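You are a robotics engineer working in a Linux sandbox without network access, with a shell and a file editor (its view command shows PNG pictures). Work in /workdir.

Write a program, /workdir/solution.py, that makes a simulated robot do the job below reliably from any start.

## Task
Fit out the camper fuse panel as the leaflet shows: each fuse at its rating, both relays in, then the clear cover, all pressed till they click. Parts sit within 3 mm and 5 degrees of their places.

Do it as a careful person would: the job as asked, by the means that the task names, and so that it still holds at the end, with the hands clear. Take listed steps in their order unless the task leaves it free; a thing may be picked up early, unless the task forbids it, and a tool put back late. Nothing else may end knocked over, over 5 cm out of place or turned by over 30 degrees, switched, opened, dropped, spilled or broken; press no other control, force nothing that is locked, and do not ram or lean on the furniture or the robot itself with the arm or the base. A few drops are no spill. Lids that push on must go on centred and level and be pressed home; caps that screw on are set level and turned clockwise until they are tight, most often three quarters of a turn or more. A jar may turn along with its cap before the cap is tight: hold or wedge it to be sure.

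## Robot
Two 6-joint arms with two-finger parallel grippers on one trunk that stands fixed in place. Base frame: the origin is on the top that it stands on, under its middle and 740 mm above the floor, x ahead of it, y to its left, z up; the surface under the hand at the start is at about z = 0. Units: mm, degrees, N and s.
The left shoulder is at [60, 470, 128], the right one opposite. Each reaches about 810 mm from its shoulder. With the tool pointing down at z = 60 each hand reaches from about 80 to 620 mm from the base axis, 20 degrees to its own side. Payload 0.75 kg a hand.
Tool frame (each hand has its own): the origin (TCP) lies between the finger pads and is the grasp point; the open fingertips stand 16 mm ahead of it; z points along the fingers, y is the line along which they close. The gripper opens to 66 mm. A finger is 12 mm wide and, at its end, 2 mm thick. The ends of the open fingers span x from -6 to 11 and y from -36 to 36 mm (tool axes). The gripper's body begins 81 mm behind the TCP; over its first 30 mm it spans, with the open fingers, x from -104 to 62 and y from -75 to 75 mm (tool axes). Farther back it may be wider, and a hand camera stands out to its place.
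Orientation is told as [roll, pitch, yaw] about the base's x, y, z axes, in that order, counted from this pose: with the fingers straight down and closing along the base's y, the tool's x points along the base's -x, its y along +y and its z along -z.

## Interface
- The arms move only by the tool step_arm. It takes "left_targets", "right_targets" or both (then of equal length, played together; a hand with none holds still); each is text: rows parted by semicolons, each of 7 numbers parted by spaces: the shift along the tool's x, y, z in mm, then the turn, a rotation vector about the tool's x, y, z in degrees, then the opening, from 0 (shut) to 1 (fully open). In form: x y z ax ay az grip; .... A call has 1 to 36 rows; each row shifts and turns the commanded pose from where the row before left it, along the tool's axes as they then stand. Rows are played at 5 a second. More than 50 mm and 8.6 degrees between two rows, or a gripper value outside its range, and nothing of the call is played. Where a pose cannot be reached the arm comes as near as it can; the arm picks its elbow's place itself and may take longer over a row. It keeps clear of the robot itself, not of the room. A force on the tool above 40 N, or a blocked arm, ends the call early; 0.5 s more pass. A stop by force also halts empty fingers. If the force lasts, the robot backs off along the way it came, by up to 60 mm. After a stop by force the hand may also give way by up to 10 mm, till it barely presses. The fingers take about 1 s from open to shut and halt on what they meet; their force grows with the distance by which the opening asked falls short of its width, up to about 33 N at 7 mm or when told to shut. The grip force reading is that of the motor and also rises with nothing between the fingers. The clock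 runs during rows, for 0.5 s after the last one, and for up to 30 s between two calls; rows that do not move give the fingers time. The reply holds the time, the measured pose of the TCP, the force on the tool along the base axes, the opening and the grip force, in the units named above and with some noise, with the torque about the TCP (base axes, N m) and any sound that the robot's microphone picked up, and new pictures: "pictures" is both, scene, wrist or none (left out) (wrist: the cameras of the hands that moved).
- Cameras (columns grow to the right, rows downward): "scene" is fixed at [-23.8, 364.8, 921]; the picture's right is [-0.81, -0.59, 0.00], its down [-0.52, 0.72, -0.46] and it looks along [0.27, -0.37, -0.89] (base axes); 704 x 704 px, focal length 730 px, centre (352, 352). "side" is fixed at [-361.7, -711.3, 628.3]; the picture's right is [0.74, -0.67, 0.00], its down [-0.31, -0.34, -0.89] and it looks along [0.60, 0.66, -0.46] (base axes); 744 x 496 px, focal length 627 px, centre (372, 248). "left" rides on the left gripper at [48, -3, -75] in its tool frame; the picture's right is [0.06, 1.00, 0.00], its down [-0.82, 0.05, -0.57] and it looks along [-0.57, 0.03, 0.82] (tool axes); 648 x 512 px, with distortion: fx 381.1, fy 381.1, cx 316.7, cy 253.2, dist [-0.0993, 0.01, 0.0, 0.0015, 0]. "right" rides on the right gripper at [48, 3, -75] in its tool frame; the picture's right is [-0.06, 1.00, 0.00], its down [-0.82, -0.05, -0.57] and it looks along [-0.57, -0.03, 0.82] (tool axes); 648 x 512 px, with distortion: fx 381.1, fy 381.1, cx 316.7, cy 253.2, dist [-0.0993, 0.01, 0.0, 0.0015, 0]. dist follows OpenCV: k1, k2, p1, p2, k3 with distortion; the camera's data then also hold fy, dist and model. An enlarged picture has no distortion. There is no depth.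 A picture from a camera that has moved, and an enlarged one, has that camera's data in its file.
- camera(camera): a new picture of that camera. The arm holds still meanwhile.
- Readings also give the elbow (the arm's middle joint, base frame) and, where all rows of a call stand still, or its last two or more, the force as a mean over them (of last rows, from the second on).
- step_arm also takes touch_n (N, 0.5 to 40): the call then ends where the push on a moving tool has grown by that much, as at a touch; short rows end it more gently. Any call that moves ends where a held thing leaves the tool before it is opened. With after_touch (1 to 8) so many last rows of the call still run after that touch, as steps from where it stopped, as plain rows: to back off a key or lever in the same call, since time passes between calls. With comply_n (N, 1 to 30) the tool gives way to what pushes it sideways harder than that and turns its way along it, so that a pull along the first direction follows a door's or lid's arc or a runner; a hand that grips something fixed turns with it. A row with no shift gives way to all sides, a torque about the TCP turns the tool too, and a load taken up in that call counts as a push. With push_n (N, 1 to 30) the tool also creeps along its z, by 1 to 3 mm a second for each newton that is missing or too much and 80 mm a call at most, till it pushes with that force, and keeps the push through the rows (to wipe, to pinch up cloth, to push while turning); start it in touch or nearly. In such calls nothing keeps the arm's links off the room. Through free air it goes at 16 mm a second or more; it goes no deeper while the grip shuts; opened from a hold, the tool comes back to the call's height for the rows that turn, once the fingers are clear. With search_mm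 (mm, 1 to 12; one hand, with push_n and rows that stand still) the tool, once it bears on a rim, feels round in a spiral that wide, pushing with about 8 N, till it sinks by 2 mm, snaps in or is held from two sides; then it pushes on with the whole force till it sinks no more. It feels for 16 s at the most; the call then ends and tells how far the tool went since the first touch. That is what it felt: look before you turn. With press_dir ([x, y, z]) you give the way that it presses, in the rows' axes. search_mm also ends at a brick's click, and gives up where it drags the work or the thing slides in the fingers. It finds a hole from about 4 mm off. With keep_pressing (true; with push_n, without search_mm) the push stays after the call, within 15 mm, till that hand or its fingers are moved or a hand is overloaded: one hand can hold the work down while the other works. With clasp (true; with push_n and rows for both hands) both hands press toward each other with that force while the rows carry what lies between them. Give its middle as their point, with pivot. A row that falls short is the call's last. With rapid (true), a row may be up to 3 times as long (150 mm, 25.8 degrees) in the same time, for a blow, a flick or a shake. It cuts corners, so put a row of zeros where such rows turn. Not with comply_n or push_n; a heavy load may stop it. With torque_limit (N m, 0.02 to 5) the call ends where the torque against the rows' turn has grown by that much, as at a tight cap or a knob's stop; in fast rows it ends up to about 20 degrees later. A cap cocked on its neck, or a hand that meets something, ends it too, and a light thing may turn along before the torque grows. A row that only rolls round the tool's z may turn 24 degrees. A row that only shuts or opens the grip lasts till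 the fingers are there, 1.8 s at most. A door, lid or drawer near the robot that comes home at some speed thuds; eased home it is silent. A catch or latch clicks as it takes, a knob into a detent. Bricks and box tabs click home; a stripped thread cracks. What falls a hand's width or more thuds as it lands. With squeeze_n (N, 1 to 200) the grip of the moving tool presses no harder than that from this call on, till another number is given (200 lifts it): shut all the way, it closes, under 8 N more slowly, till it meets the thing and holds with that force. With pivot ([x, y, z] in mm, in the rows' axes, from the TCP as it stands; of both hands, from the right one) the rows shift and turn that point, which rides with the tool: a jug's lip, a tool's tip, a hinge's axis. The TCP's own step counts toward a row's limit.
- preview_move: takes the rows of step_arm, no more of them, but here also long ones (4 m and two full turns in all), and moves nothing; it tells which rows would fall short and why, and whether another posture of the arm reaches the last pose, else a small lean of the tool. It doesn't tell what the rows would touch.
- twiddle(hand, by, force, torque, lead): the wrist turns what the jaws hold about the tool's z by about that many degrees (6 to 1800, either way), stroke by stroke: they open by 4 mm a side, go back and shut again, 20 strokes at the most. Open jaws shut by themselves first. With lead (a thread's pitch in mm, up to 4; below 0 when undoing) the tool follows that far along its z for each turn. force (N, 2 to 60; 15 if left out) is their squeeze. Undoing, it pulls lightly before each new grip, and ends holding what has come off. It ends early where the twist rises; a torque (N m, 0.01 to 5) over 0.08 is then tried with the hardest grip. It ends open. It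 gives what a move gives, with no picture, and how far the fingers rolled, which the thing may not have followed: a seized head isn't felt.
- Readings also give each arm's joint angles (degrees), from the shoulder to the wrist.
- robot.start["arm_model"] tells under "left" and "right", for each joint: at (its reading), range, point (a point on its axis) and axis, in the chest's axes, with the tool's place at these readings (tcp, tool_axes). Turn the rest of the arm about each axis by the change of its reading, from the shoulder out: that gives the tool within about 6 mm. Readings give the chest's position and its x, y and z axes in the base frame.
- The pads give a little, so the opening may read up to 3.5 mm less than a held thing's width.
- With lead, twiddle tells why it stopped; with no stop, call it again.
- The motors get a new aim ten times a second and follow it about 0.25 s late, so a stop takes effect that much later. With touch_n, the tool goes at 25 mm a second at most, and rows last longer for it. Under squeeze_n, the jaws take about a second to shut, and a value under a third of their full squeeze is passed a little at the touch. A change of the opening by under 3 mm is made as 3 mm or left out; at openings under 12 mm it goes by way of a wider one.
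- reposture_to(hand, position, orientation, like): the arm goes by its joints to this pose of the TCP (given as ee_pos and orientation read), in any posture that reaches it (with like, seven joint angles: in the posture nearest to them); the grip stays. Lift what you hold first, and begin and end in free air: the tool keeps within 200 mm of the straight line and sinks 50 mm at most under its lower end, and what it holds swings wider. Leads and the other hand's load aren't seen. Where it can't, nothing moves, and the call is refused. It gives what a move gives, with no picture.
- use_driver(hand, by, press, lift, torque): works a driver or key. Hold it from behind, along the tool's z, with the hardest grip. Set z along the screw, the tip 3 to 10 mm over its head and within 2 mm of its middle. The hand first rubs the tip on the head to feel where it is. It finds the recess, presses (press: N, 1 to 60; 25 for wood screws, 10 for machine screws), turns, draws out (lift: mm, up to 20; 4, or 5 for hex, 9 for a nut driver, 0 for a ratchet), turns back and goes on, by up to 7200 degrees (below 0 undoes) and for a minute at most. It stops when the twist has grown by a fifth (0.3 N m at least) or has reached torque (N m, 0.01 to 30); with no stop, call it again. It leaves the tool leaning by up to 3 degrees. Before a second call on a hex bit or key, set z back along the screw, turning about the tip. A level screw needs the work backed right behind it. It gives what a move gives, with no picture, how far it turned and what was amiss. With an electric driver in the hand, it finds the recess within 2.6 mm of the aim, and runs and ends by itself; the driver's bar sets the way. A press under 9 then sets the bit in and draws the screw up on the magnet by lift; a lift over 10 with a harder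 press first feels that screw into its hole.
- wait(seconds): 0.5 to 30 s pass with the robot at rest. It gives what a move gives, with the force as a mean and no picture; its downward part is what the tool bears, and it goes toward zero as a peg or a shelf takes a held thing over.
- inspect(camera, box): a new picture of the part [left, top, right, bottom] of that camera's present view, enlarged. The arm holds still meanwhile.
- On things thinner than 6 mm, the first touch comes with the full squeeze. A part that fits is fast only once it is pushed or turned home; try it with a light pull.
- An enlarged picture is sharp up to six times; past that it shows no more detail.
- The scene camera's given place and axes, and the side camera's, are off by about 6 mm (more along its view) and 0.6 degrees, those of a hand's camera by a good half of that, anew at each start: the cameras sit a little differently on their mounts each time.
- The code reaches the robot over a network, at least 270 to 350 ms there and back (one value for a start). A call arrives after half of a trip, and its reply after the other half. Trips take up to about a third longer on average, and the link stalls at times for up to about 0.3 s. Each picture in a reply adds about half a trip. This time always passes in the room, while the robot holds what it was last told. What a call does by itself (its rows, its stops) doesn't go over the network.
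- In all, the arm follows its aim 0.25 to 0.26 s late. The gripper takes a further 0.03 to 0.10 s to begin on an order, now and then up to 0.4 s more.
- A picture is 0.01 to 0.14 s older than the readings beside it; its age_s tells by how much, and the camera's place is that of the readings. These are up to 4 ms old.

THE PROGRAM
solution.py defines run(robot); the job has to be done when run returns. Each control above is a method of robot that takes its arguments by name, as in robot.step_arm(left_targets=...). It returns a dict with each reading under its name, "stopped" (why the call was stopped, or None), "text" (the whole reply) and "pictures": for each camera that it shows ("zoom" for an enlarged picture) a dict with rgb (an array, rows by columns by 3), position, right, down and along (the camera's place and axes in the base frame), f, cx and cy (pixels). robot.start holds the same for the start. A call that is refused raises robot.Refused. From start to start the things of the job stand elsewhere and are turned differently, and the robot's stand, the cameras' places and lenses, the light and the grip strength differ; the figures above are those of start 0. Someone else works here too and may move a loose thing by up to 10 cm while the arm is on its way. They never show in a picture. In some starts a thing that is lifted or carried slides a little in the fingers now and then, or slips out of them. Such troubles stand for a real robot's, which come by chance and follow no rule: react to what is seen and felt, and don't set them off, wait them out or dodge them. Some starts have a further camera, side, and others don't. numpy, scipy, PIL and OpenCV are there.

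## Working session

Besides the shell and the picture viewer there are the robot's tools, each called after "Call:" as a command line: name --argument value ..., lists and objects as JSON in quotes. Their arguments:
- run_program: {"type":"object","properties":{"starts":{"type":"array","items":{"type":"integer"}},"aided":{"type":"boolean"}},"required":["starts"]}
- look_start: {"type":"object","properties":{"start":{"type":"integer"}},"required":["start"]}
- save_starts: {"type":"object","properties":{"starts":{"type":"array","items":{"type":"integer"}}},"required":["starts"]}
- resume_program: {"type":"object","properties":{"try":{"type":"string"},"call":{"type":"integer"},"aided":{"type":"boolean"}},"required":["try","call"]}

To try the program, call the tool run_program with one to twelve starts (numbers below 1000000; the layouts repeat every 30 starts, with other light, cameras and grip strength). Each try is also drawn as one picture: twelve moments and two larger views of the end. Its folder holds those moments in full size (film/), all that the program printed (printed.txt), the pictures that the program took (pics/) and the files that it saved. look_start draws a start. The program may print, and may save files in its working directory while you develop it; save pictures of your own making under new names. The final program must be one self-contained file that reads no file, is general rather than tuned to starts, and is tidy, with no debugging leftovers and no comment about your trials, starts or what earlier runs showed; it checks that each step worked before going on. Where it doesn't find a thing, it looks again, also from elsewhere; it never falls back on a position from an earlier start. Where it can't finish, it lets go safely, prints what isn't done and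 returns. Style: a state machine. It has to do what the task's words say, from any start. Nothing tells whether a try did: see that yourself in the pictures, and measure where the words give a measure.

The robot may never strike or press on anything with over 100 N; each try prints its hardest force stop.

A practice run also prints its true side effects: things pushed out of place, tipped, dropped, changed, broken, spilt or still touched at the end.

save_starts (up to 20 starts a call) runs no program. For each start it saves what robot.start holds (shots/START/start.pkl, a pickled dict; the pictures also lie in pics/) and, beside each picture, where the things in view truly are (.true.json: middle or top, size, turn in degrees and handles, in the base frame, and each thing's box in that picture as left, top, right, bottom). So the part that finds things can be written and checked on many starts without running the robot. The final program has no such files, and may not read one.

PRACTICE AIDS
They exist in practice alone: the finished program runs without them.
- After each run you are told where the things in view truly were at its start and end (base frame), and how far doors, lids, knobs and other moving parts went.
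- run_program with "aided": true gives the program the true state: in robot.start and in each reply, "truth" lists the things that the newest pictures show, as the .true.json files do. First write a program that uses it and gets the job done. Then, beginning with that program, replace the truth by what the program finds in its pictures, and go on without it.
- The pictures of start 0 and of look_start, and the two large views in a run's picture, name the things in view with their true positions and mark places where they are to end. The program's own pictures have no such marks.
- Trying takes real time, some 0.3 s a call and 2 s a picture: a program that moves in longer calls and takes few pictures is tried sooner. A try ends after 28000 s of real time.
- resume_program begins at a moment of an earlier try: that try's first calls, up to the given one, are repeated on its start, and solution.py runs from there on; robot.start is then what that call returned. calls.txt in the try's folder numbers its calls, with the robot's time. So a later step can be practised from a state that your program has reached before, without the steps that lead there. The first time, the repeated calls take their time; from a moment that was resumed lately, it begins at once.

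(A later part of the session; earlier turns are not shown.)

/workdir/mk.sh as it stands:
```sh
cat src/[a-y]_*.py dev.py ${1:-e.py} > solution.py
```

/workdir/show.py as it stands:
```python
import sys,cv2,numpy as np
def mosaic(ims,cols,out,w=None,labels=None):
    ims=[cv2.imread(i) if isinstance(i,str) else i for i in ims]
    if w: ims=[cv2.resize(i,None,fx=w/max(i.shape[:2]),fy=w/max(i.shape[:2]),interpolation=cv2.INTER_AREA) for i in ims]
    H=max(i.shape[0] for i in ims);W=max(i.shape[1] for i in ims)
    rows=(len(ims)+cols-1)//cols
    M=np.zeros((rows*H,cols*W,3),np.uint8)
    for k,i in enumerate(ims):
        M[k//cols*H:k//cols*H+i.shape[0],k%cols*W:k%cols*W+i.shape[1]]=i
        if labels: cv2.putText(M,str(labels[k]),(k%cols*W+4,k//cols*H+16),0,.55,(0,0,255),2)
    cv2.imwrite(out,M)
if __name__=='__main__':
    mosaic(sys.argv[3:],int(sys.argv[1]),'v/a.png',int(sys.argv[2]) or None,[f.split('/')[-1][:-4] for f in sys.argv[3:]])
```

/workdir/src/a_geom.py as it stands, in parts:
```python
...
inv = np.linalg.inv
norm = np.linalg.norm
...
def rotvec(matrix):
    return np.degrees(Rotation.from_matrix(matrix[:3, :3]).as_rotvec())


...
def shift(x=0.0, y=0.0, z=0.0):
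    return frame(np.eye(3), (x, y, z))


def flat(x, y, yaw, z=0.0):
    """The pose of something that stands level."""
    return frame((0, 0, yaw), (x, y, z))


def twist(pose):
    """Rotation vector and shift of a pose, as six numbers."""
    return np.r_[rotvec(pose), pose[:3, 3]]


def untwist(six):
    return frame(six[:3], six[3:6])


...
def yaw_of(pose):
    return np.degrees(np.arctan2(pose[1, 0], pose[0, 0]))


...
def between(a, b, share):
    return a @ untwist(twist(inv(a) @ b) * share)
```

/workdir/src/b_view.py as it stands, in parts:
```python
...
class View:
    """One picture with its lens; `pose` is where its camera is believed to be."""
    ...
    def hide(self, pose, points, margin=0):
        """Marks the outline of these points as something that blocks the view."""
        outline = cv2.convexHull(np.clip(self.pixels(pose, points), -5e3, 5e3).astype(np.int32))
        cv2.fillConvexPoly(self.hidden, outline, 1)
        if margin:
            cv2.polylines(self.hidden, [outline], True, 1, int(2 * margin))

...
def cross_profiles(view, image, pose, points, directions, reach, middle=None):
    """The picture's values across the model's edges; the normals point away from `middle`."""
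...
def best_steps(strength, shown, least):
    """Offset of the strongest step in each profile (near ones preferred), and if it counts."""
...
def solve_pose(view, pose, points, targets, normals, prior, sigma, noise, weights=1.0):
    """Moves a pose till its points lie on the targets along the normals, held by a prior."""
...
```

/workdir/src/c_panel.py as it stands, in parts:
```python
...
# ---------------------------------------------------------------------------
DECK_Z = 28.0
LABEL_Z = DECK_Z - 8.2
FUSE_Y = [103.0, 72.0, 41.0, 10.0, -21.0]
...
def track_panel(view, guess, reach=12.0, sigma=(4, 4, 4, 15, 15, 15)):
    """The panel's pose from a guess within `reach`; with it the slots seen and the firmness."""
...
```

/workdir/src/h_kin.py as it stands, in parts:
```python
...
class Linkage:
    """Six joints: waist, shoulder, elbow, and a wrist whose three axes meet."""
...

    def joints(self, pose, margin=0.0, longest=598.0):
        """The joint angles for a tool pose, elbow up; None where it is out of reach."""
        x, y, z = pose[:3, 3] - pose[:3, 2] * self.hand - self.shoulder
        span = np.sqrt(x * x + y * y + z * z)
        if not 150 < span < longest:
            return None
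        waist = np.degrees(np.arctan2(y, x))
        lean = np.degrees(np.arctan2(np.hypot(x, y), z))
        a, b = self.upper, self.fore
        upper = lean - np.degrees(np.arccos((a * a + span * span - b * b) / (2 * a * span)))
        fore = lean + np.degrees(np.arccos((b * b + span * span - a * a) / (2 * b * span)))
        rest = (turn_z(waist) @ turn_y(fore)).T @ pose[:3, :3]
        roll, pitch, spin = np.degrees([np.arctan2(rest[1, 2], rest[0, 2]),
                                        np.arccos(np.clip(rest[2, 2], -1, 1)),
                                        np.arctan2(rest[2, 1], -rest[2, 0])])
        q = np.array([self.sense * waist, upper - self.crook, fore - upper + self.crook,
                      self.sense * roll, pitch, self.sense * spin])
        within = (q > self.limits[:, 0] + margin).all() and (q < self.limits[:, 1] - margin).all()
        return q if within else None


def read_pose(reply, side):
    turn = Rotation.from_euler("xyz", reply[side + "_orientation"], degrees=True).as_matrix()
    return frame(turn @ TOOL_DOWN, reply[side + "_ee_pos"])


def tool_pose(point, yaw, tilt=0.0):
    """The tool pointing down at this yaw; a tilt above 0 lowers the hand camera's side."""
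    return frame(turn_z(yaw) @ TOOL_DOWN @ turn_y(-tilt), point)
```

```bash
cd /workdir; cat > src/i_arm.py <<'EOF'

# ---------------------------------------------------------------------------
# An arm: what its readings are off by, and moves that allow for its friction
# ---------------------------------------------------------------------------
FULL_OPENING = 66.0
# Edges of the finger on the +y side, from its inner face: tip, inner back, outer front.
FINGER_EDGES = np.array([[(11.3, 0.1, 16.2), (-1.6, 0.0, 16.0)],
                         [(-1.6, 0.0, 16.0), (-16.6, 4.2, -24.8)],
                         [(9.4, 4.7, 10.0), (15.4, 17.75, -20.0)]])
KNUCKLE = np.array([(21, 8, -52), (21, 120, -52), (-35, 9, -75), (-35, 120, -75)])
OFFSET_SIGMA = np.array([2.0, 0.4, 0.4, 4.0, 3.0, 3.0])
MOUNT_SIGMA = np.array([0.3, 0.3, 0.3, 3.0, 3.0, 4.0])
FINGER_MOUNT_SIGMA = np.array([0.3, 0.3, 0.3, 0.4, 0.3, 0.6])
STAND_SIGMA = np.array([0.15, 0.15, 0.15, 1.0, 1.0, 1.0])
JOINT_FRICTION = np.array([0.12, 0.8, 0.42, 0.05, 0.2, 0.15])


class Halted(Exception):
    """A move through what should have been free air was stopped."""


class Arm:
    def __init__(self, robot, side):
        self.robot, self.side = robot, side
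        start = robot.start
        self.linkage = Linkage(start["arm_model"][side], start["chest position"])
        self.reply = start
        self.command = read_pose(start, side)
        self.opening = FULL_OPENING
        self.lens = inv(self.command) @ View(start["pictures"][side]).told
        self.offsets = np.zeros(6)
        self.mount, self.mount_prior = np.zeros(6), (np.zeros(6), MOUNT_SIGMA)
        self.stand = np.zeros(6)
        self.lag = {1: JOINT_FRICTION.copy(), -1: -JOINT_FRICTION}
        self.sightings = []

    # --- where it is -------------------------------------------------------
    def angles(self, pose):
        return self.linkage.joints(pose, strict=False)

    def true_pose(self, q):
        return untwist(self.stand) @ self.linkage.pose(q + self.offsets)

    def joints_for(self, pose, **limits):
        """The readings at which the tool truly has this pose; None if out of reach."""
        q = self.linkage.joints(inv(untwist(self.stand)) @ pose, **limits)
        return None if q is None else q - self.offsets

    @property
    def q(self):
        return self.angles(read_pose(self.reply, self.side))

    @property
    def pose(self):
        return self.true_pose(self.q)

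    @property
    def width(self):
        return self.reply[self.side + "_grip_width"]

    @property
    def force(self):
        return np.array(self.reply[self.side + "_force"])

    @property
    def camera(self):
        return untwist(self.mount) @ self.lens

    def place_view(self, view):
        """Gives a picture of this hand its camera's true pose, and marks the fingers in it."""
        view.q = self.angles(view.told @ inv(self.lens))
        view.tool = self.true_pose(view.q)
        view.pose = view.tool @ self.camera
        view.hidden[:] = 0
        for side in (-1, 1):
            finger = view.tool @ np.diag([1.0, side, 1.0, 1.0]) @ shift(y=view.width / 2)
            margin = view.focal[0] * 0.012
            view.hide(finger, np.vstack([FINGER_EDGES.reshape(-1, 3), (21.8, 31.7, -52)]), margin)
            view.hide(finger, np.vstack([FINGER_EDGES[1], KNUCKLE]) + [0, 1, 0], margin)
        return view

    def look(self, box=None):
        if box is None:
            picture = self.robot.camera(camera=self.side)["pictures"][self.side]
        else:
            box = [int(round(edge)) for edge in box]
            picture = self.robot.inspect(camera=self.side, box=box)["pictures"]["zoom"]
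        view = View(picture)
        view.width = self.width
        return self.place_view(view)

    def find_fingers(self, views):
        """Learns how the camera sits on its mount from the open fingers' outline."""
        image = np.max([np.log(view.grey + 20) for view in views], axis=0)
        points, directions, middles = [], [], []
        for side in (-1, 1):
            edges = (FINGER_EDGES + [0, views[0].width / 2, 0]) * [1, side, 1]
            for (a, b), count in zip(edges, (6, 10, 10)):
                points += list(a + np.outer(np.linspace(0.15, 0.85, count), b - a))
                directions += [(b - a) / norm(b - a)] * count
                middles += [edges.mean((0, 1))] * count
        points, directions, middles = map(np.array, (points, directions, middles))
        view = copy.copy(views[0])
        view.pose, view.hidden = np.eye(4), np.zeros_like(view.hidden)
        pose = np.eye(4)
        for reach in (40, 25, 12, 6, 4):
            pixels, normals, values, shown = cross_profiles(view, image, inv(self.lens) @ pose,
                                                            points, directions, reach, middles)
            offsets, good = best_steps(values[:, 2:] - values[:, :-2], shown, 0.25)
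            view.pose = self.lens
            pose, error, _ = solve_pose(view, pose, points[good],
                                        (pixels + offsets[:, None] * normals)[good], normals[good],
                                        np.eye(4), MOUNT_SIGMA, reach * 0.15)
            view.pose = np.eye(4)
        if (abs(error) < 0.7).sum() > 0.7 * len(points):
            self.mount = twist(inv(pose))
            self.mount_prior = (self.mount.copy(), FINGER_MOUNT_SIGMA)

    # --- moving ------------------------------------------------------------
    def send(self, poses, hold=0, **options):
        """Plays a path of commanded poses, then `hold` still rows."""
        grip = float(np.clip(self.opening / FULL_OPENING, 0, 1))
        steps = []
        for pose in poses:
            step = twist(inv(self.command) @ pose)
            parts = int(max(norm(step[:3]) / 8.0, norm(step[3:]) / 45.0)) + 1
            path = [self.command @ untwist(step * i / parts) for i in range(parts + 1)]
            steps += [twist(inv(a) @ b) for a, b in zip(path, path[1:])]
            self.command = pose
        steps += [np.zeros(6)] * hold
        for first in range(0, len(steps), 36):
            rows = ";".join(" ".join(f"{value:.3f}" for value in (*step[3:], *step[:3], grip))
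                            for step in steps[first:first + 36])
            self.reply = self.robot.step_arm(**{self.side + "_targets": rows}, **options)
            if self.reply["stopped"]:
                self.command = read_pose(self.reply, self.side)
                break
        return self.reply

    def follow(self, path, hold=1, **options):
        """Goes through joint readings, leading each joint by what it has been seen to lag."""
        begin = self.q
        lead = self.angles(self.command) - begin
        poses, turning_point, heading = [], begin.copy(), np.zeros(6)
        for q in path:
            moved = abs(q - turning_point) > 0.04
            heading[moved] = np.sign(q - turning_point)[moved]
            turning_point[moved] = q[moved]
            wanted = np.where(heading > 0, self.lag[1], np.where(heading < 0, self.lag[-1], lead))
            poses.append(self.linkage.pose(q + wanted))
        self.send(poses, hold, **options)
        if not self.reply["stopped"] and not options.keys() & {"touch_n", "push_n"}:
            lag = self.angles(self.command) - self.q
            for sense in (1, -1):
                slid = (heading == sense) & (abs(self.q - begin) > 0.15)
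                stuck = (heading == sense) & ~slid & (sense * (lag - self.lag[sense]) > 0)
                self.lag[sense] += np.where(slid, 0.7, 1.0 * stuck) * (lag - self.lag[sense])
        return self.reply

    def line(self, target, step=12.0):
        """Joint readings along the straight way to a true pose."""
        here = self.pose
        way = twist(inv(here) @ target)
        count = int(max(norm(way[3:]) / step, norm(way[:3]) / 5.0)) + 1
        return [self.joints_for(between(here, target, i / count), strict=False)
                for i in range(1, count + 1)]

    def move(self, target, step=12.0, **options):
        return self.follow(self.line(target, step), **options)

    def grip(self, opening, hold=2, **options):
        self.opening = opening
        return self.send([], hold, **options)


def calibrate(arms, panel):
    """Fits the arms' joint offsets and camera mounts, and the panel's pose, to all sightings."""
    arms = [arm for arm in arms if arm.sightings]

    def misfit(x):
        pose = flat(*x[:3])
        terms = []
        for arm, own in zip(arms, x[3:].reshape(-1, 3, 6)):
            offsets, mount, stand = own
            camera, base = untwist(mount) @ arm.lens, inv(pose) @ untwist(stand)
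            terms += [offsets / OFFSET_SIGMA, (mount - arm.mount_prior[0]) / arm.mount_prior[1],
                      stand / STAND_SIGMA]
            terms += [weight @ twist(inv(base @ arm.linkage.pose(q + offsets) @ camera @ seen))
                      for q, seen, weight in arm.sightings]
        return np.concatenate(terms)

    first = np.concatenate([[panel[0, 3], panel[1, 3], yaw_of(panel)]]
                           + [np.r_[arm.offsets, arm.mount, arm.stand] for arm in arms])
    x = least_squares(misfit, first, loss="soft_l1", f_scale=2.0, max_nfev=15, ftol=1e-4).x
    for arm, own in zip(arms, x[3:].reshape(-1, 3, 6)):
        arm.offsets, arm.mount, arm.stand = own.copy()
    return flat(*x[:3])


def sighting(view, pose, firmness):
    """What one picture tells of the panel: joint readings, pose in the camera, weight."""
    spread = 4 * inv(firmness) + np.diag([0.06, 0.1, 0.05, 0.25, 0.25, 0.25]) ** 2
    return view.q, inv(view.pose) @ pose, np.linalg.cholesky(inv(spread)).T

EOF
python3 - <<'EOF'
s=open('/workdir/src/h_kin.py').read()
s=s.replace('''margin=0.0, longest=598.0):''','''margin=0.0, longest=598.0, strict=True):''')
s=s.replace('''        if not 150 < span < longest:
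            return None
''','''        if strict and not 150 < span < longest:
            return None
''')
s=s.replace('''        a, b = self.upper, self.fore
''','''        a, b = self.upper, self.fore
        span = min(span, a + b - 0.1)
''')
s=s.replace("return q if within else None","return q if within or not strict else None")
open('/workdir/src/h_kin.py','w').write(s)
s=open('/workdir/src/a_geom.py').read()
open('/workdir/src/a_geom.py','w').write("import copy\n"+s)
s=open('/workdir/src/c_panel.py').read()
open('/workdir/src/c_panel.py','w').write(s.replace("DECK_Z = 28.0","DECK_Z = 29.0"))
EOF
cat > dev.py <<'EOF'
import pickle,os
np.set_printoptions(suppress=True,precision=2,linewidth=170)
PAN={0:(350,-50),1:(400,-100),2:(350,-50),3:(350,-100),4:(350,-100),5:(350,-150),6:(350,-100),7:(400,-100),8:(400,-150),9:(400,-100),10:(350,0),11:(400,-50),12:(400,-50),13:(400,-50),14:(400,-50),15:(350,-50),16:(400,-50),17:(400,0),18:(400,-100),19:(350,-50),20:(400,0),21:(400,-50),22:(400,-50),23:(400,-150),24:(400,-100),25:(400,-50),26:(400,0),27:(400,0),28:(400,-100),29:(400,-50)}
def startno():
    return int(os.getcwd().split('start')[-1].split('_')[0].split('-')[0])
VIEWS=[]
def keep(tag,v,**k):
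    w=copy.copy(v); w.rgb=v.rgb.astype(np.uint8); w.grey=None; w.tag=tag; w.__dict__.update(k); VIEWS.append(w.__dict__); return v
def say(tag,a,target=None):
    r=a.reply; P=a.pose
    extra=[l for l in r['text'].split('\n') if not l.startswith(('t:','left_','right_','left j','right j','chest','pict'))]
    print(tag,a.side[0],'t',r['t'],'p',P[:3,3],*(('err',P[:3,3]-target[:3,3],rotvec(P@inv(target))) if target is not None else ()),'F',r[a.side+'_force'],'w',a.width,r[a.side+'_grasp_force'],r['stopped'] or '',extra or '')
def swing(a,B):
    q0=a.q;q1=a.joints_for(B,strict=False);n=int(abs(q1-q0).max()/5)+3
    a.follow([q0+(q1-q0)*i/n for i in range(1,n+1)])
def settle(a,B,n=4,tol=.5,tag='settle',ztol=1.5):
    for i in range(n):
        a.move(B); say(tag,a,B); e=a.pose[:3,3]-B[:3,3]
        if norm(e[:2])<tol and abs(e[2])<ztol: break
def devcal(robot,sides=('right','left')):
    A={h:Arm(robot,h) for h in('left','right')}; panel=flat(*PAN[startno()%30],0); px,py=panel[:2,3]
    park={'left':tool_pose([250,380,260],-20),'right':tool_pose([250,-400,260],20)}
    for h in sides:
        a=A[h];swing(A['left' if h=='right' else 'right'],park['left' if h=='right' else 'right']);vs=[];s=1 if h=='left' else -1
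        for P in(tool_pose([px-60,py+s*60,200],0,0),tool_pose([px-20,py+s*60,150],-s*90,0),tool_pose([px-40,py+s*140,150],-s*80,25),tool_pose([px-130,py+s*30,160],0,25),tool_pose([px-20,py+s*70,170],s*70,-15)):
            if a.joints_for(P) is None: print('unreach');continue
            swing(a,P); v=a.look(); vs.append(v); best=None
            for dx,dy in((0,0),(0,20),(0,-20),(20,0),(-20,0)):
                x=track_panel(v,panel@shift(dx,dy),18,(8,8,8,30,30,30))
                if x and (best is None or len(x[1])>len(best[1])): best=x
                if best and len(best[1])>=12: break
            if best and len(best[1])>=8:
                a.sightings.append(sighting(v,best[0],best[2])); e=twist(inv(panel)@best[0]); panel=calibrate(A.values(),panel); print('cal',h,len(best[1]),e,twist(panel))
            else: print('cal fail')
            keep('cal',v,side=h)
        print(a.mount); a.find_fingers(vs); print(a.mount); panel=calibrate(A.values(),panel); print(h,a.offsets,a.mount,a.stand,twist(panel))
    return A,panel,park
def dump(A,**k):
    pickle.dump(VIEWS,open('views.pkl','wb'))
    pickle.dump(({h:{n:(v if n!='linkage' else v.__dict__) for n,v in a.__dict__.items() if n not in('robot','reply')} for h,a in A.items()},k),open('state.pkl','wb'))
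def restore(robot,run):
    S,k=pickle.load(open(f'/workdir/runs/{run}/state.pkl','rb'));A={}
    for h,d in S.items():
        a=Arm.__new__(Arm);a.__dict__.update(d);a.linkage=Linkage.__new__(Linkage);a.linkage.__dict__.update(d['linkage']);a.robot=robot;a.reply=robot.start;A[h]=a
    return A,k
def tru(r,name): return [t for t in r.get('truth',[]) if name in t['name']]
EOF
cat > e.py <<'EOF'
def run(robot):
    A,panel,park=devcal(robot); a=A['left']
    f=tru(robot.start,'green')[0]; F=flat(*f['centre'][:2],f['yaw']+90,20)
    G=F@tool_pose([0,0,21],-90)@shift(x=-3)
    a.opening=46
    swing(a,shift(z=90)@G); say('high',a); keep('fh',a.look(),side='left',F=F)
    a.move(shift(z=35)@G); say('pre',a,shift(z=35)@G); keep('fp',a.look([170,20,470,260]),side='left',F=F)
    settle(a,G); keep('fg',a.look([200,100,440,290]),side='left',F=F)
    a.grip(0,3); say('grip',a,G); H=inv(a.pose)@F; keep('fc',a.look([200,100,440,290]),side='left',F=F)
    a.move(shift(z=60)@a.pose,step=6); say('lift',a); keep('fl',a.look([200,100,440,290]),side='left',H=H)
    S=panel@shift(0,FUSE_Y[0],DECK_Z)
    swing(a,shift(z=60)@S@inv(H)); settle(a,shift(z=22)@S@inv(H)); keep('fs',a.look(),side='left',H=H); keep('fs',a.look([170,20,470,260]),side='left',H=H)
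    print(robot.camera(camera='scene').get('truth'))
    a.send([],1)
    dump(A,panel=panel,H=H,park=park)
EOF
sh mk.sh
```

```text
(no output)
```

Call:
run_program --starts '[15]' --aided true

```text
start 15: the program ran to its end; ended at 92 s after 41 calls; force stops 0; side effects: maxi fuse green is still touched; picture: runs/007_start15/film.png
truly, at the start (base frame, mm): blue blade fuse middle [199.0, 241.0, 24.0], turned -93.0 degrees; yellow blade fuse middle [196.0, 202.0, 24.0], turned -93.0 degrees; orange blade fuse middle [192.0, 122.0, 24.0], turned -93.0 degrees; green blade fuse middle [190.0, 82.0, 24.0], turned -93.0 degrees; red blade fuse middle [188.0, 42.0, 24.0], turned -93.0 degrees; cube relay middle [155.0, -101.0, 14.0], turned 162.0 degrees; cube relay middle [276.0, 9.0, 14.0], turned -93.0 degrees; clear fuse cover middle [319.0, -329.0, 20.0], turned 3.0 degrees; leaflet middle [506.0, -26.0, 133.0], turned -84.0 degrees; relay holder middle [225.0, -125.0, 10.0], turned -90.0 degrees; purple blade fuse middle [194.0, 162.0, 24.0], turned -93.0 degrees; fuse holder middle [193.0, 142.0, 10.0], turned -93.0 degrees
truly, at the end (base frame, mm): blue blade fuse middle [199.0, 242.0, 24.0], turned -92.0 degrees; yellow blade fuse middle [197.0, 202.0, 24.0], turned -92.0 degrees; orange blade fuse middle [194.0, 122.0, 24.0], turned -92.0 degrees; green blade fuse middle [351.0, 57.0, 57.0], turned -89.0 degrees; red blade fuse middle [191.0, 42.0, 24.0], turned -92.0 degrees; cube relay middle [155.0, -101.0, 14.0], turned 162.0 degrees; cube relay middle [276.0, 9.0, 14.0], turned -93.0 degrees; clear fuse cover middle [319.0, -329.0, 20.0], turned 3.0 degrees; leaflet middle [506.0, -26.0, 133.0], turned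 -84.0 degrees; fuse holder middle [195.0, 142.0, 10.0], turned -92.0 degrees; purple blade fuse middle [196.0, 162.0, 24.0], turned -92.0 degrees; relay holder middle [225.0, -125.0, 10.0], turned -90.0 degrees; safety goggles middle [620.0, -550.0, 37.0], turned -76.0 degrees
2.9, 4.5] w 46.1 0.1  
grip l t 76.8 p [190.72  79.32  41.76] err [0.88 0.32 0.76] [-0.03 -0.03  0.42] F [0.8, -3.6, 12.2] w 27.8 33.6  
lift l t 80.5 p [190.3   80.46 102.78] F [0.7, 0.7, -5.6] w 27.8 33.1  
settle l t 85.5 p [350.43  55.51  73.84] err [ 1.62 -0.    1.08] [-0.2  -0.03 -0.1 ] F [2.0, -3.4, 4.1] w 27.8 32.9  
settle l t 86.8 p [349.23  55.93  71.37] err [ 0.43  0.41 -1.39] [-0.01  0.07 -0.12] F [0.3, 0.8, 3.3] w 27.8 32.9  
settle l t 88.0 p [348.82  56.21  72.58] err [ 0.02  0.69 -0.18] [ 0.39 -0.13 -0.18] F [3.9, -4.9, -2.0] w 27.8 33.4  
settle l t 89.3 p [348.76  56.03  72.88] err [-0.04  0.52  0.12] [0.08 0.16 0.1 ] F [4.2, -5.8, -1.5] w 27.8 33.4  
[{'name': 'blue blade fuse', 'centre': [199.0, 242.0, 24.0], 'size': [8.0, 29.0, 34.0], 'yaw': -92.0, 'tilt': 0, 'foot_top_z': [7.0, 42.0]}, {'name': 'yellow blade fuse', 'centre': [197.0, 202.0, 24.0], 'size': [8.0, 29.0, 34.0], 'yaw': -92.0, 'tilt': 0, 'foot_top_z': [7.0, 42.0]}, {'name': 'orange blade fuse', 'centre': [194.0, 122.0, 24.0], 'size': [8.0, 29.0, 34.0], 'yaw': -92.0, 'tilt': 0, 'foot_top_z': [7.0, 42.0]}, {'name': 'green blade fuse', 'centre': [351.0, 57.0, 57.0], 'size': [8.0, 29.0, 34.0], 'yaw': -89.0, 'tilt': 1, 'foot_top_z': [39.0, 74.0]}, {'name': 'red blade fuse', 'centre': [191.0, 42.0, 24.0], 'size': [8.0, 29.0, 34.0], 'yaw': -92.0, 'tilt': 0, 'foot_top_z': [7.0, 42.0]}, {'name': 'cube relay', 'centre': [155.0, -101.0, 14.0], 'size': [28.0, 28.0, 36.0], 'yaw': 162.0, 'tilt': 90, 'foot_top_z': [0.0, 28.0]}, {'name':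 'cube relay', 'centre': [276.0, 9.0, 14.0], 'size': [28.0, 28.0, 36.0], 'yaw': -93.0, 'tilt': 90, 'foot_top_z': [0.0, 28.0]}, {'name': 'clear fuse cover', 'centre': [319.0, -329.0, 20.0], 'size': [253.0, 47.0, 40.0], 'yaw': 3.0, 'tilt': 0, 'foot_top_z': [0.0, 40.0]}, {'name': 'leaflet', 'centre': [506.0, -26.0, 133.0], 'size': [420.0, 193.0, 265.0], 'yaw': -84.0, 'tilt': 0, 'foot_top_z': [0.0, 265.0]}, {'name': 'fuse holder', 'centre': [195.0, 142.0, 10.0], 'size': [250.0, 60.0, 20.0], 'yaw': -92.0, 'tilt': 0, 'foot_top_z': [0.0, 20.0]}, {'name': 'purple blade fuse', 'centre': [196.0, 162.0, 24.0], 'size': [8.0, 29.0, 34.0], 'yaw': -92.0, 'tilt': 0, 'foot_top_z': [7.0, 42.0]}, {'name': 'relay holder', 'centre': [225.0, -125.0, 10.0], 'size': [130.0, 60.0, 20.0], 'yaw': -90.0, 'tilt': 0, 'foot_top_z': [0.0, 20.0]}, {'name': 'safety goggles', 'centre': [620.0, -550.0, 37.0], 'size': [164.0, 159.0, 76.0], 'yaw': -76.0, 'tilt': 1, 'foot_top_z': [-1.0, 76.0]}]
```

```bash
cd /workdir; ls; ls runs; wc -l src/*.py dev.py e.py lib.py; cat src/a_geom.py src/b_view.py
```

```text
base.py
dev.py
e.py
lib.py
m1.py
m2.py
m3.py
m4.py
m5.py
mk.sh
pics
runs
shots
show.py
solution.py
src
start0
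t1.py
t2.py
t3.py
t4.py
t4b.py
t5.py
t6.py
t7.py
v
003_start5
004_start5
005_start5
006_start10
006_start15
006_start27
007_start15
   65 src/a_geom.py
  136 src/b_view.py
  102 src/c_panel.py
   78 src/h_kin.py
  204 src/i_arm.py
   46 dev.py
   15 e.py
   17 lib.py
  663 total
import copy
import itertools

import cv2
import numpy as np
from scipy.optimize import least_squares
from scipy.spatial.transform import Rotation

# ---------------------------------------------------------------------------
# Poses: 4 x 4 matrices, in mm and degrees
# ---------------------------------------------------------------------------
inv = np.linalg.inv
norm = np.linalg.norm
TOOL_DOWN = np.diag([-1.0, 1.0, -1.0])


def rot(vector):
    return Rotation.from_rotvec(np.radians(vector)).as_matrix()


def rotvec(matrix):
    return np.degrees(Rotation.from_matrix(matrix[:3, :3]).as_rotvec())


def frame(turn=(0, 0, 0), shift=(0, 0, 0)):
    """The pose with this turn (a rotation vector or a matrix) and this shift."""
    pose = np.eye(4)
    pose[:3, :3] = turn if np.ndim(turn) == 2 else rot(turn)
    pose[:3, 3] = shift
    return pose


def shift(x=0.0, y=0.0, z=0.0):
    return frame(np.eye(3), (x, y, z))


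def flat(x, y, yaw, z=0.0):
    """The pose of something that stands level."""
    return frame((0, 0, yaw), (x, y, z))


def twist(pose):
    """Rotation vector and shift of a pose, as six numbers."""
    return np.r_[rotvec(pose), pose[:3, 3]]


def untwist(six):
    return frame(six[:3], six[3:6])


def apply(pose, points):
    return np.asarray(points, float) @ pose[:3, :3].T + pose[:3, 3]


def yaw_of(pose):
    return np.degrees(np.arctan2(pose[1, 0], pose[0, 0]))


def wrap(angle, period=360.0):
    return (angle + period / 2) % period - period / 2


def between(a, b, share):
    return a @ untwist(twist(inv(a) @ b) * share)


# ---------------------------------------------------------------------------
# Pictures, and fitting the edges of a known shape to them
# ---------------------------------------------------------------------------
class View:
    """One picture with its lens; `pose` is where its camera is believed to be."""

    def __init__(self, picture):
        self.rgb = picture["rgb"].astype(np.float32)
        self.grey = self.rgb.mean(axis=2)
        self.size = np.array(self.grey.shape[::-1])
        self.focal = np.array([picture["f"], picture.get("fy", picture["f"])], float)
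        self.centre = np.array([picture["cx"], picture["cy"]], float) - 0.5
        self.dist = np.array(picture.get("dist", np.zeros(5)), float)
        axes = np.c_[picture["right"], picture["down"], picture["along"]]
        self.told = frame(Rotation.from_matrix(axes).as_matrix(), picture["position"])
        self.pose = self.told
        self.hidden = np.zeros(self.grey.shape, np.uint8)

    def project(self, points):
        """Pixels of points that are given in the camera's axes."""
        xy = points[..., :2] / np.maximum(points[..., 2:], 1.0)
        if self.dist.any():
            k1, k2, p1, p2, k3 = self.dist
            x, y = xy[..., 0], xy[..., 1]
            r2 = np.minimum(x * x + y * y, 2.0)
            gain = 1 + r2 * (k1 + r2 * (k2 + r2 * k3))
            xy = np.stack([x * gain + 2 * p1 * x * y + p2 * (r2 + 2 * x * x),
                           y * gain + 2 * p2 * x * y + p1 * (r2 + 2 * y * y)], -1)
        return xy * self.focal + self.centre

    def pixels(self, pose, points):
        """Pixels of the points of a thing with this pose in the room."""
        return self.project(apply(inv(self.pose) @ pose, points))

    def rays(self, pixels):
        pixels = (np.asarray(pixels, float) - self.centre) / self.focal
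        xy = cv2.undistortPoints(pixels.reshape(-1, 1, 2), np.eye(3), self.dist)[:, 0]
        return np.c_[xy, np.ones(len(xy))]

    def ground(self, pixels, z):
        """Where the rays through these pixels meet the level z."""
        rays = self.rays(pixels) @ self.pose[:3, :3].T
        eye = self.pose[:3, 3]
        return eye + rays * ((z - eye[2]) / np.minimum(rays[:, 2:], -0.05))

    def shows(self, pixels, margin=2):
        inside = ((pixels >= margin) & (pixels <= self.size - 1 - margin)).all(-1)
        at = np.clip(np.rint(pixels), 0, self.size - 1).astype(int)
        return inside & (self.hidden[at[..., 1], at[..., 0]] == 0)

    def hide(self, pose, points, margin=0):
        """Marks the outline of these points as something that blocks the view."""
        outline = cv2.convexHull(np.clip(self.pixels(pose, points), -5e3, 5e3).astype(np.int32))
        cv2.fillConvexPoly(self.hidden, outline, 1)
        if margin:
            cv2.polylines(self.hidden, [outline], True, 1, int(2 * margin))

    def plan(self, image, pose, xs, ys, z):
        """The level z of a thing as seen from straight above, and what of it is shown."""
        x, y = np.meshgrid(xs, ys, indexing="ij")
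        pixels = self.pixels(pose, np.stack([x, y, np.full_like(x, z)], -1))
        return sample(image, pixels), self.shows(pixels)


def sample(image, pixels):
    pixels = np.asarray(pixels, np.float32)
    grid = pixels if pixels.ndim == 3 else pixels.reshape(-1, 1, 2)
    values = cv2.remap(image, grid, None, cv2.INTER_LINEAR, borderMode=cv2.BORDER_REPLICATE)
    return values.reshape(pixels.shape[:-1] + image.shape[2:])


def blur(image, sigma):
    return cv2.GaussianBlur(image, (0, 0), sigma)


def corners(low, high):
    return np.array(list(itertools.product(*zip(low, high))), float)


def peak_offset(before, at, after):
    """Where the parabola through three samples peaks, from the middle one."""
    return np.clip(0.5 * (before - after) / np.minimum(before - 2 * at + after, -1e-9), -0.5, 0.5)


def outline_points(polygon, spacing, trim=1.0):
    """Points along a closed polygon, and the direction of the side at each."""
    points, directions = [], []
    for a, b in zip(polygon, np.roll(polygon, -1, axis=0)):
        length = norm(b - a)
        steps = np.linspace(trim, length - trim, max(2, int(length / spacing)))
        points.append(a + np.outer(steps, (b - a) / length))
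        directions.append(np.tile((b - a) / length, (len(steps), 1)))
    return np.vstack(points), np.vstack(directions)


def cross_profiles(view, image, pose, points, directions, reach, middle=None):
    """The picture's values across the model's edges; the normals point away from `middle`."""
    pixels = view.pixels(pose, points)
    along = view.pixels(pose, points + 0.1 * directions) - pixels
    along /= np.maximum(norm(along, axis=1, keepdims=True), 1e-9)
    normals = along[:, ::-1] * [1, -1]
    if middle is not None:
        normals *= np.sign(((pixels - view.pixels(pose, middle)) * normals).sum(1))[:, None]
    grid = pixels[:, None] + np.arange(-reach, reach + 1)[:, None] * normals[:, None]
    values = sum(sample(image, grid + side * along[:, None]) for side in (-1.5, 0, 1.5)) / 3
    return pixels, normals, values, view.shows(grid)


def best_steps(strength, shown, least):
    """Offset of the strongest step in each profile (near ones preferred), and if it counts."""
    count = strength.shape[1]
    offsets = np.arange(count) - (count - 1) / 2
    usable = shown[:, :-2] & shown[:, 2:]
    best = (strength * usable * (1 - 0.4 * (offsets / offsets[-1]) ** 2)).argmax(1)
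    at = np.clip(best, 1, count - 2)
    row = np.arange(len(at))
    good = (best == at) & (strength[row, at] > least) & usable[row, at - 1] & usable[row, at + 1]
    return offsets[at] + peak_offset(*(strength[row, at + k] for k in (-1, 0, 1))), good


def solve_pose(view, pose, points, targets, normals, prior, sigma, noise, weights=1.0):
    """Moves a pose till its points lie on the targets along the normals, held by a prior."""
    sigma = np.asarray(sigma, float)
    for _ in range(4):
        def misfit(six):
            return ((view.pixels(pose @ untwist(six), points) - targets) * normals).sum(1) / noise
        error = misfit(np.zeros(6))
        slope = np.stack([(misfit(step) - error) / 1e-3 for step in 1e-3 * np.eye(6)], 1)
        trust = weights / (1 + (error / 2) ** 2)
        firmness = slope.T @ (slope * trust[:, None]) + np.diag(sigma ** -2)
        pull = slope.T @ (trust * error) + twist(inv(prior) @ pose) / sigma ** 2
        pose = pose @ untwist(-np.linalg.solve(firmness, pull))
    error = ((view.pixels(pose, points) - targets) * normals).sum(1)
    return pose, error, firmness
```

```bash
cd /workdir; cat src/c_panel.py src/h_kin.py
```

```text
# ---------------------------------------------------------------------------
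# The panel. Its axes: x to the terminals, y toward the first fuse, z up from the bench
# ---------------------------------------------------------------------------
DECK_Z = 29.0
LABEL_Z = DECK_Z - 8.2
FUSE_Y = [103.0, 72.0, 41.0, 10.0, -21.0]
RELAY_Y = [-60.0, -100.0]
LABEL = np.array([(x, y, LABEL_Z) for x, y in
                  ((-40.6, -125.15), (-25.4, -125.15), (-25.4, 125.15), (-40.6, 125.15))])
SLOT_SIZES = [(10.7, 3.8), (9.1, 3.8), (3.8, 9.1)]
RELAY_PINS = [(1.0, 8.4, 1), (1.0, -8.4, 1), (-7.8, 0.0, 1), (9.0, 0.0, 2)]
SLOTS = [(x, y, 0) for y in FUSE_Y for x in (-8.35, 8.35)]
SLOTS += [(x, y + dy, kind) for y in RELAY_Y for x, dy, kind in RELAY_PINS]
SLOT_POINTS = np.array([(x, y, DECK_Z) for x, y, _ in SLOTS])


def slot_template(size, scale, softness):
    """The light rim of a slot, as seen from above."""
    x, y = (np.arange(-n, n + 1) / scale for n in ((np.array(size) / 2 + 1.3) * scale).astype(int))

    def fill(inset):
        return np.outer(*(np.clip((s / 2 - inset - abs(v)) * scale + 0.5, 0, 1)
                          for s, v in zip(size, (x, y))))
    return blur((fill(0) - fill(0.85)).astype(np.float32), softness * scale)


def find_slots(view, pose, reach, scale):
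    """Each slot's match with its rim, over a square of this reach round its expected place."""
    steps = int(reach * scale)
    mm_per_pixel = norm((inv(view.pose) @ pose)[:3, 3]) / view.focal[0]
    templates = [slot_template(size, scale, max(0.3, 0.8 * mm_per_pixel)) for size in SLOT_SIZES]
    maps = []
    for x, y, kind in SLOTS:
        template = templates[kind]
        xs, ys = (np.arange(-n, n + 1) / scale for n in np.array(template.shape) // 2 + steps)
        patch, shown = view.plan(view.grey, pose, x + xs, y + ys, DECK_Z)
        match = cv2.matchTemplate(patch, template, cv2.TM_CCOEFF_NORMED)
        contrast = cv2.matchTemplate(patch, template - template.mean(), cv2.TM_CCORR)
        contrast /= template.var() * template.size
        lost = cv2.matchTemplate((~shown).astype(np.float32), np.ones_like(template), cv2.TM_CCORR)
        maps.append(np.where((lost < 0.5) & (contrast > 25), match, 0))
    return np.array(maps)


def track_panel(view, guess, reach=12.0, sigma=(4, 4, 4, 15, 15, 15)):
    """The panel's pose from a guess within `reach`; with it the slots seen and the firmness."""
    maps = np.maximum(find_slots(view, guess, reach, 2) - 0.3, 0)
    votes = sum(cv2.dilate(m, np.ones((5, 5))) + 0.2 * m for m in maps)
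    best = np.array(np.unravel_index(votes.argmax(), votes.shape))
    pose = guess @ shift(*((best - votes.shape[0] // 2) / 2))
    edge_points, edge_directions = outline_points(LABEL, 5.0, 2.0)
    pixels_per_mm = view.focal[0] / norm((inv(view.pose) @ pose)[:3, 3])
    for span, scale, least in ((3.5, 3, 0.55), (1.5, 5, 0.65), (0.8, 6, 0.7)):
        seen, targets = [], []
        for i, match in enumerate(find_slots(view, pose, span, scale)):
            r, c = np.array(np.unravel_index(match[1:-1, 1:-1].argmax(),
                                             np.array(match.shape) - 2)) + 1
            if match[r, c] > least and match[r - 1:r + 2, c - 1:c + 2].min() > 0:
                offset = np.array([r + peak_offset(*match[r - 1:r + 2, c]),
                                   c + peak_offset(*match[r, c - 1:c + 2])]) - len(match) // 2
                seen.append(i)
                targets.append(view.pixels(pose, SLOT_POINTS[i] + np.r_[offset / scale, 0]))
        pixels, normals, values, shown = cross_profiles(
            view, view.grey, pose, edge_points, edge_directions,
            int(max(4, 0.8 * span * pixels_per_mm)), LABEL.mean(0))
        offsets, good = best_steps(values[:, :-2] - values[:, 2:], shown, 35)
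        if len(seen) < 2 or good.sum() < 8:
            return None
        points = np.vstack([np.repeat(SLOT_POINTS[seen], 2, axis=0), edge_points[good]])
        targets = np.vstack([np.repeat(targets, 2, axis=0),
                             (pixels + offsets[:, None] * normals)[good]])
        normals = np.vstack([np.tile(np.eye(2), (len(seen), 1)), normals[good]])
        weights = np.r_[np.ones(2 * len(seen)), np.full(good.sum(), 0.3)]
        pose, error, firmness = solve_pose(view, pose, points, targets, normals, guess, sigma,
                                           0.25 * span, weights)
    if np.median(abs(error)) > 0.5 or np.median(abs(error[:2 * len(seen)])) > 0.6:
        return None
    return pose, seen, firmness


def panel_guesses(view, count=3):
    """Likely poses of the panel anywhere on the bench, by its white strip on a black body."""
    cell = 2.0
    light = np.log(blur(view.rgb.min(axis=2), 0.7) + 15)
    x, y = np.meshgrid(np.arange(-44, 27, cell), np.arange(-134, 135, cell), indexing="ij")
    strip = (x > LABEL[0, 0]) & (x < LABEL[1, 0]) & (abs(y) < LABEL[2, 1])
    template = blur(strip.astype(np.float32), 0.7)
    xs, ys = np.arange(-260, 261, cell), np.arange(-460, 461, cell)
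    found = []
    for yaw in range(-60, 61, 2):
        grid = flat(330, -50, yaw)
        image, shown = view.plan(light, grid, xs, ys, LABEL_Z)
        image[~shown] = np.median(light)
        match = cv2.matchTemplate(image, template, cv2.TM_CCOEFF_NORMED)
        contrast = cv2.matchTemplate(image, template - template.mean(), cv2.TM_CCORR)
        match *= np.clip(contrast / (template.var() * template.size), 0, 1)
        r, c = np.unravel_index(match.argmax(), match.shape)
        found.append((match[r, c], grid @ shift(xs[r] - x[0, 0], ys[c] - y[0, 0])))
    found.sort(key=lambda item: -item[0])
    return [pose for score, pose in found[:count] if score > 0.35]


# ---------------------------------------------------------------------------
# The arm's geometry
# ---------------------------------------------------------------------------
def turn_y(angle):
    c, s = np.cos(np.radians(angle)), np.sin(np.radians(angle))
    return np.array([[c, 0, s], [0, 1, 0], [-s, 0, c]])


def turn_z(angle):
    c, s = np.cos(np.radians(angle)), np.sin(np.radians(angle))
    return np.array([[c, -s, 0], [s, c, 0], [0, 0, 1]])


class Linkage:
    """Six joints: waist, shoulder, elbow, and a wrist whose three axes meet."""

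    def __init__(self, model, chest):
        moving = [i for i, (low, high) in enumerate(model["range"]) if high > low]
        self.moving = moving
        self.limits = np.array(model["range"])[moving]
        points = np.array(model["point"])[moving] + chest
        self.sense = np.sign(model["axis"][0][2])
        self.shoulder = points[1]
        self.upper, self.fore = norm(points[2] - points[1]), norm(points[4] - points[2])
        self.hand = norm(model["tcp"] + np.array(chest) - points[4])
        rise = np.degrees(np.arccos((points[2] - points[1])[2] / self.upper))
        waist = np.radians(self.sense * model["at"][0])
        ahead = (points[2] - points[1])[:2] @ [np.cos(waist), np.sin(waist)]
        self.crook = np.copysign(rise, ahead) - model["at"][1]

    def chain(self, q):
        """The tool's pose, and each joint's place and axis."""
        waist = turn_z(self.sense * q[0])
        fore = waist @ turn_y(q[1] + q[2])
        rolled = fore @ turn_z(self.sense * q[3])
        tool = rolled @ turn_y(q[4]) @ turn_z(self.sense * q[5])
        elbow = self.shoulder + (waist @ turn_y(q[1] + self.crook))[:, 2] * self.upper
        wrist = elbow + fore[:, 2] * self.fore
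        places = np.array([self.shoulder, self.shoulder, elbow, wrist, wrist, wrist])
        axes = np.array([self.sense * waist[:, 2], waist[:, 1], waist[:, 1],
                         self.sense * fore[:, 2], rolled[:, 1], self.sense * tool[:, 2]])
        return frame(tool, wrist + tool[:, 2] * self.hand), places, axes

    def pose(self, q):
        return self.chain(q)[0]

    def joints(self, pose, margin=0.0, longest=598.0, strict=True):
        """The joint angles for a tool pose, elbow up; None where it is out of reach."""
        x, y, z = pose[:3, 3] - pose[:3, 2] * self.hand - self.shoulder
        span = np.sqrt(x * x + y * y + z * z)
        if strict and not 150 < span < longest:
            return None
        waist = np.degrees(np.arctan2(y, x))
        lean = np.degrees(np.arctan2(np.hypot(x, y), z))
        a, b = self.upper, self.fore
        span = min(span, a + b - 0.1)
        upper = lean - np.degrees(np.arccos((a * a + span * span - b * b) / (2 * a * span)))
        fore = lean + np.degrees(np.arccos((b * b + span * span - a * a) / (2 * b * span)))
        rest = (turn_z(waist) @ turn_y(fore)).T @ pose[:3, :3]
        roll, pitch, spin = np.degrees([np.arctan2(rest[1, 2], rest[0, 2]),
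                                        np.arccos(np.clip(rest[2, 2], -1, 1)),
                                        np.arctan2(rest[2, 1], -rest[2, 0])])
        q = np.array([self.sense * waist, upper - self.crook, fore - upper + self.crook,
                      self.sense * roll, pitch, self.sense * spin])
        within = (q > self.limits[:, 0] + margin).all() and (q < self.limits[:, 1] - margin).all()
        return q if within or not strict else None


def read_pose(reply, side):
    turn = Rotation.from_euler("xyz", reply[side + "_orientation"], degrees=True).as_matrix()
    return frame(turn @ TOOL_DOWN, reply[side + "_ee_pos"])


def tool_pose(point, yaw, tilt=0.0):
    """The tool pointing down at this yaw; a tilt above 0 lowers the hand camera's side."""
    return frame(turn_z(yaw) @ TOOL_DOWN @ turn_y(-tilt), point)
```

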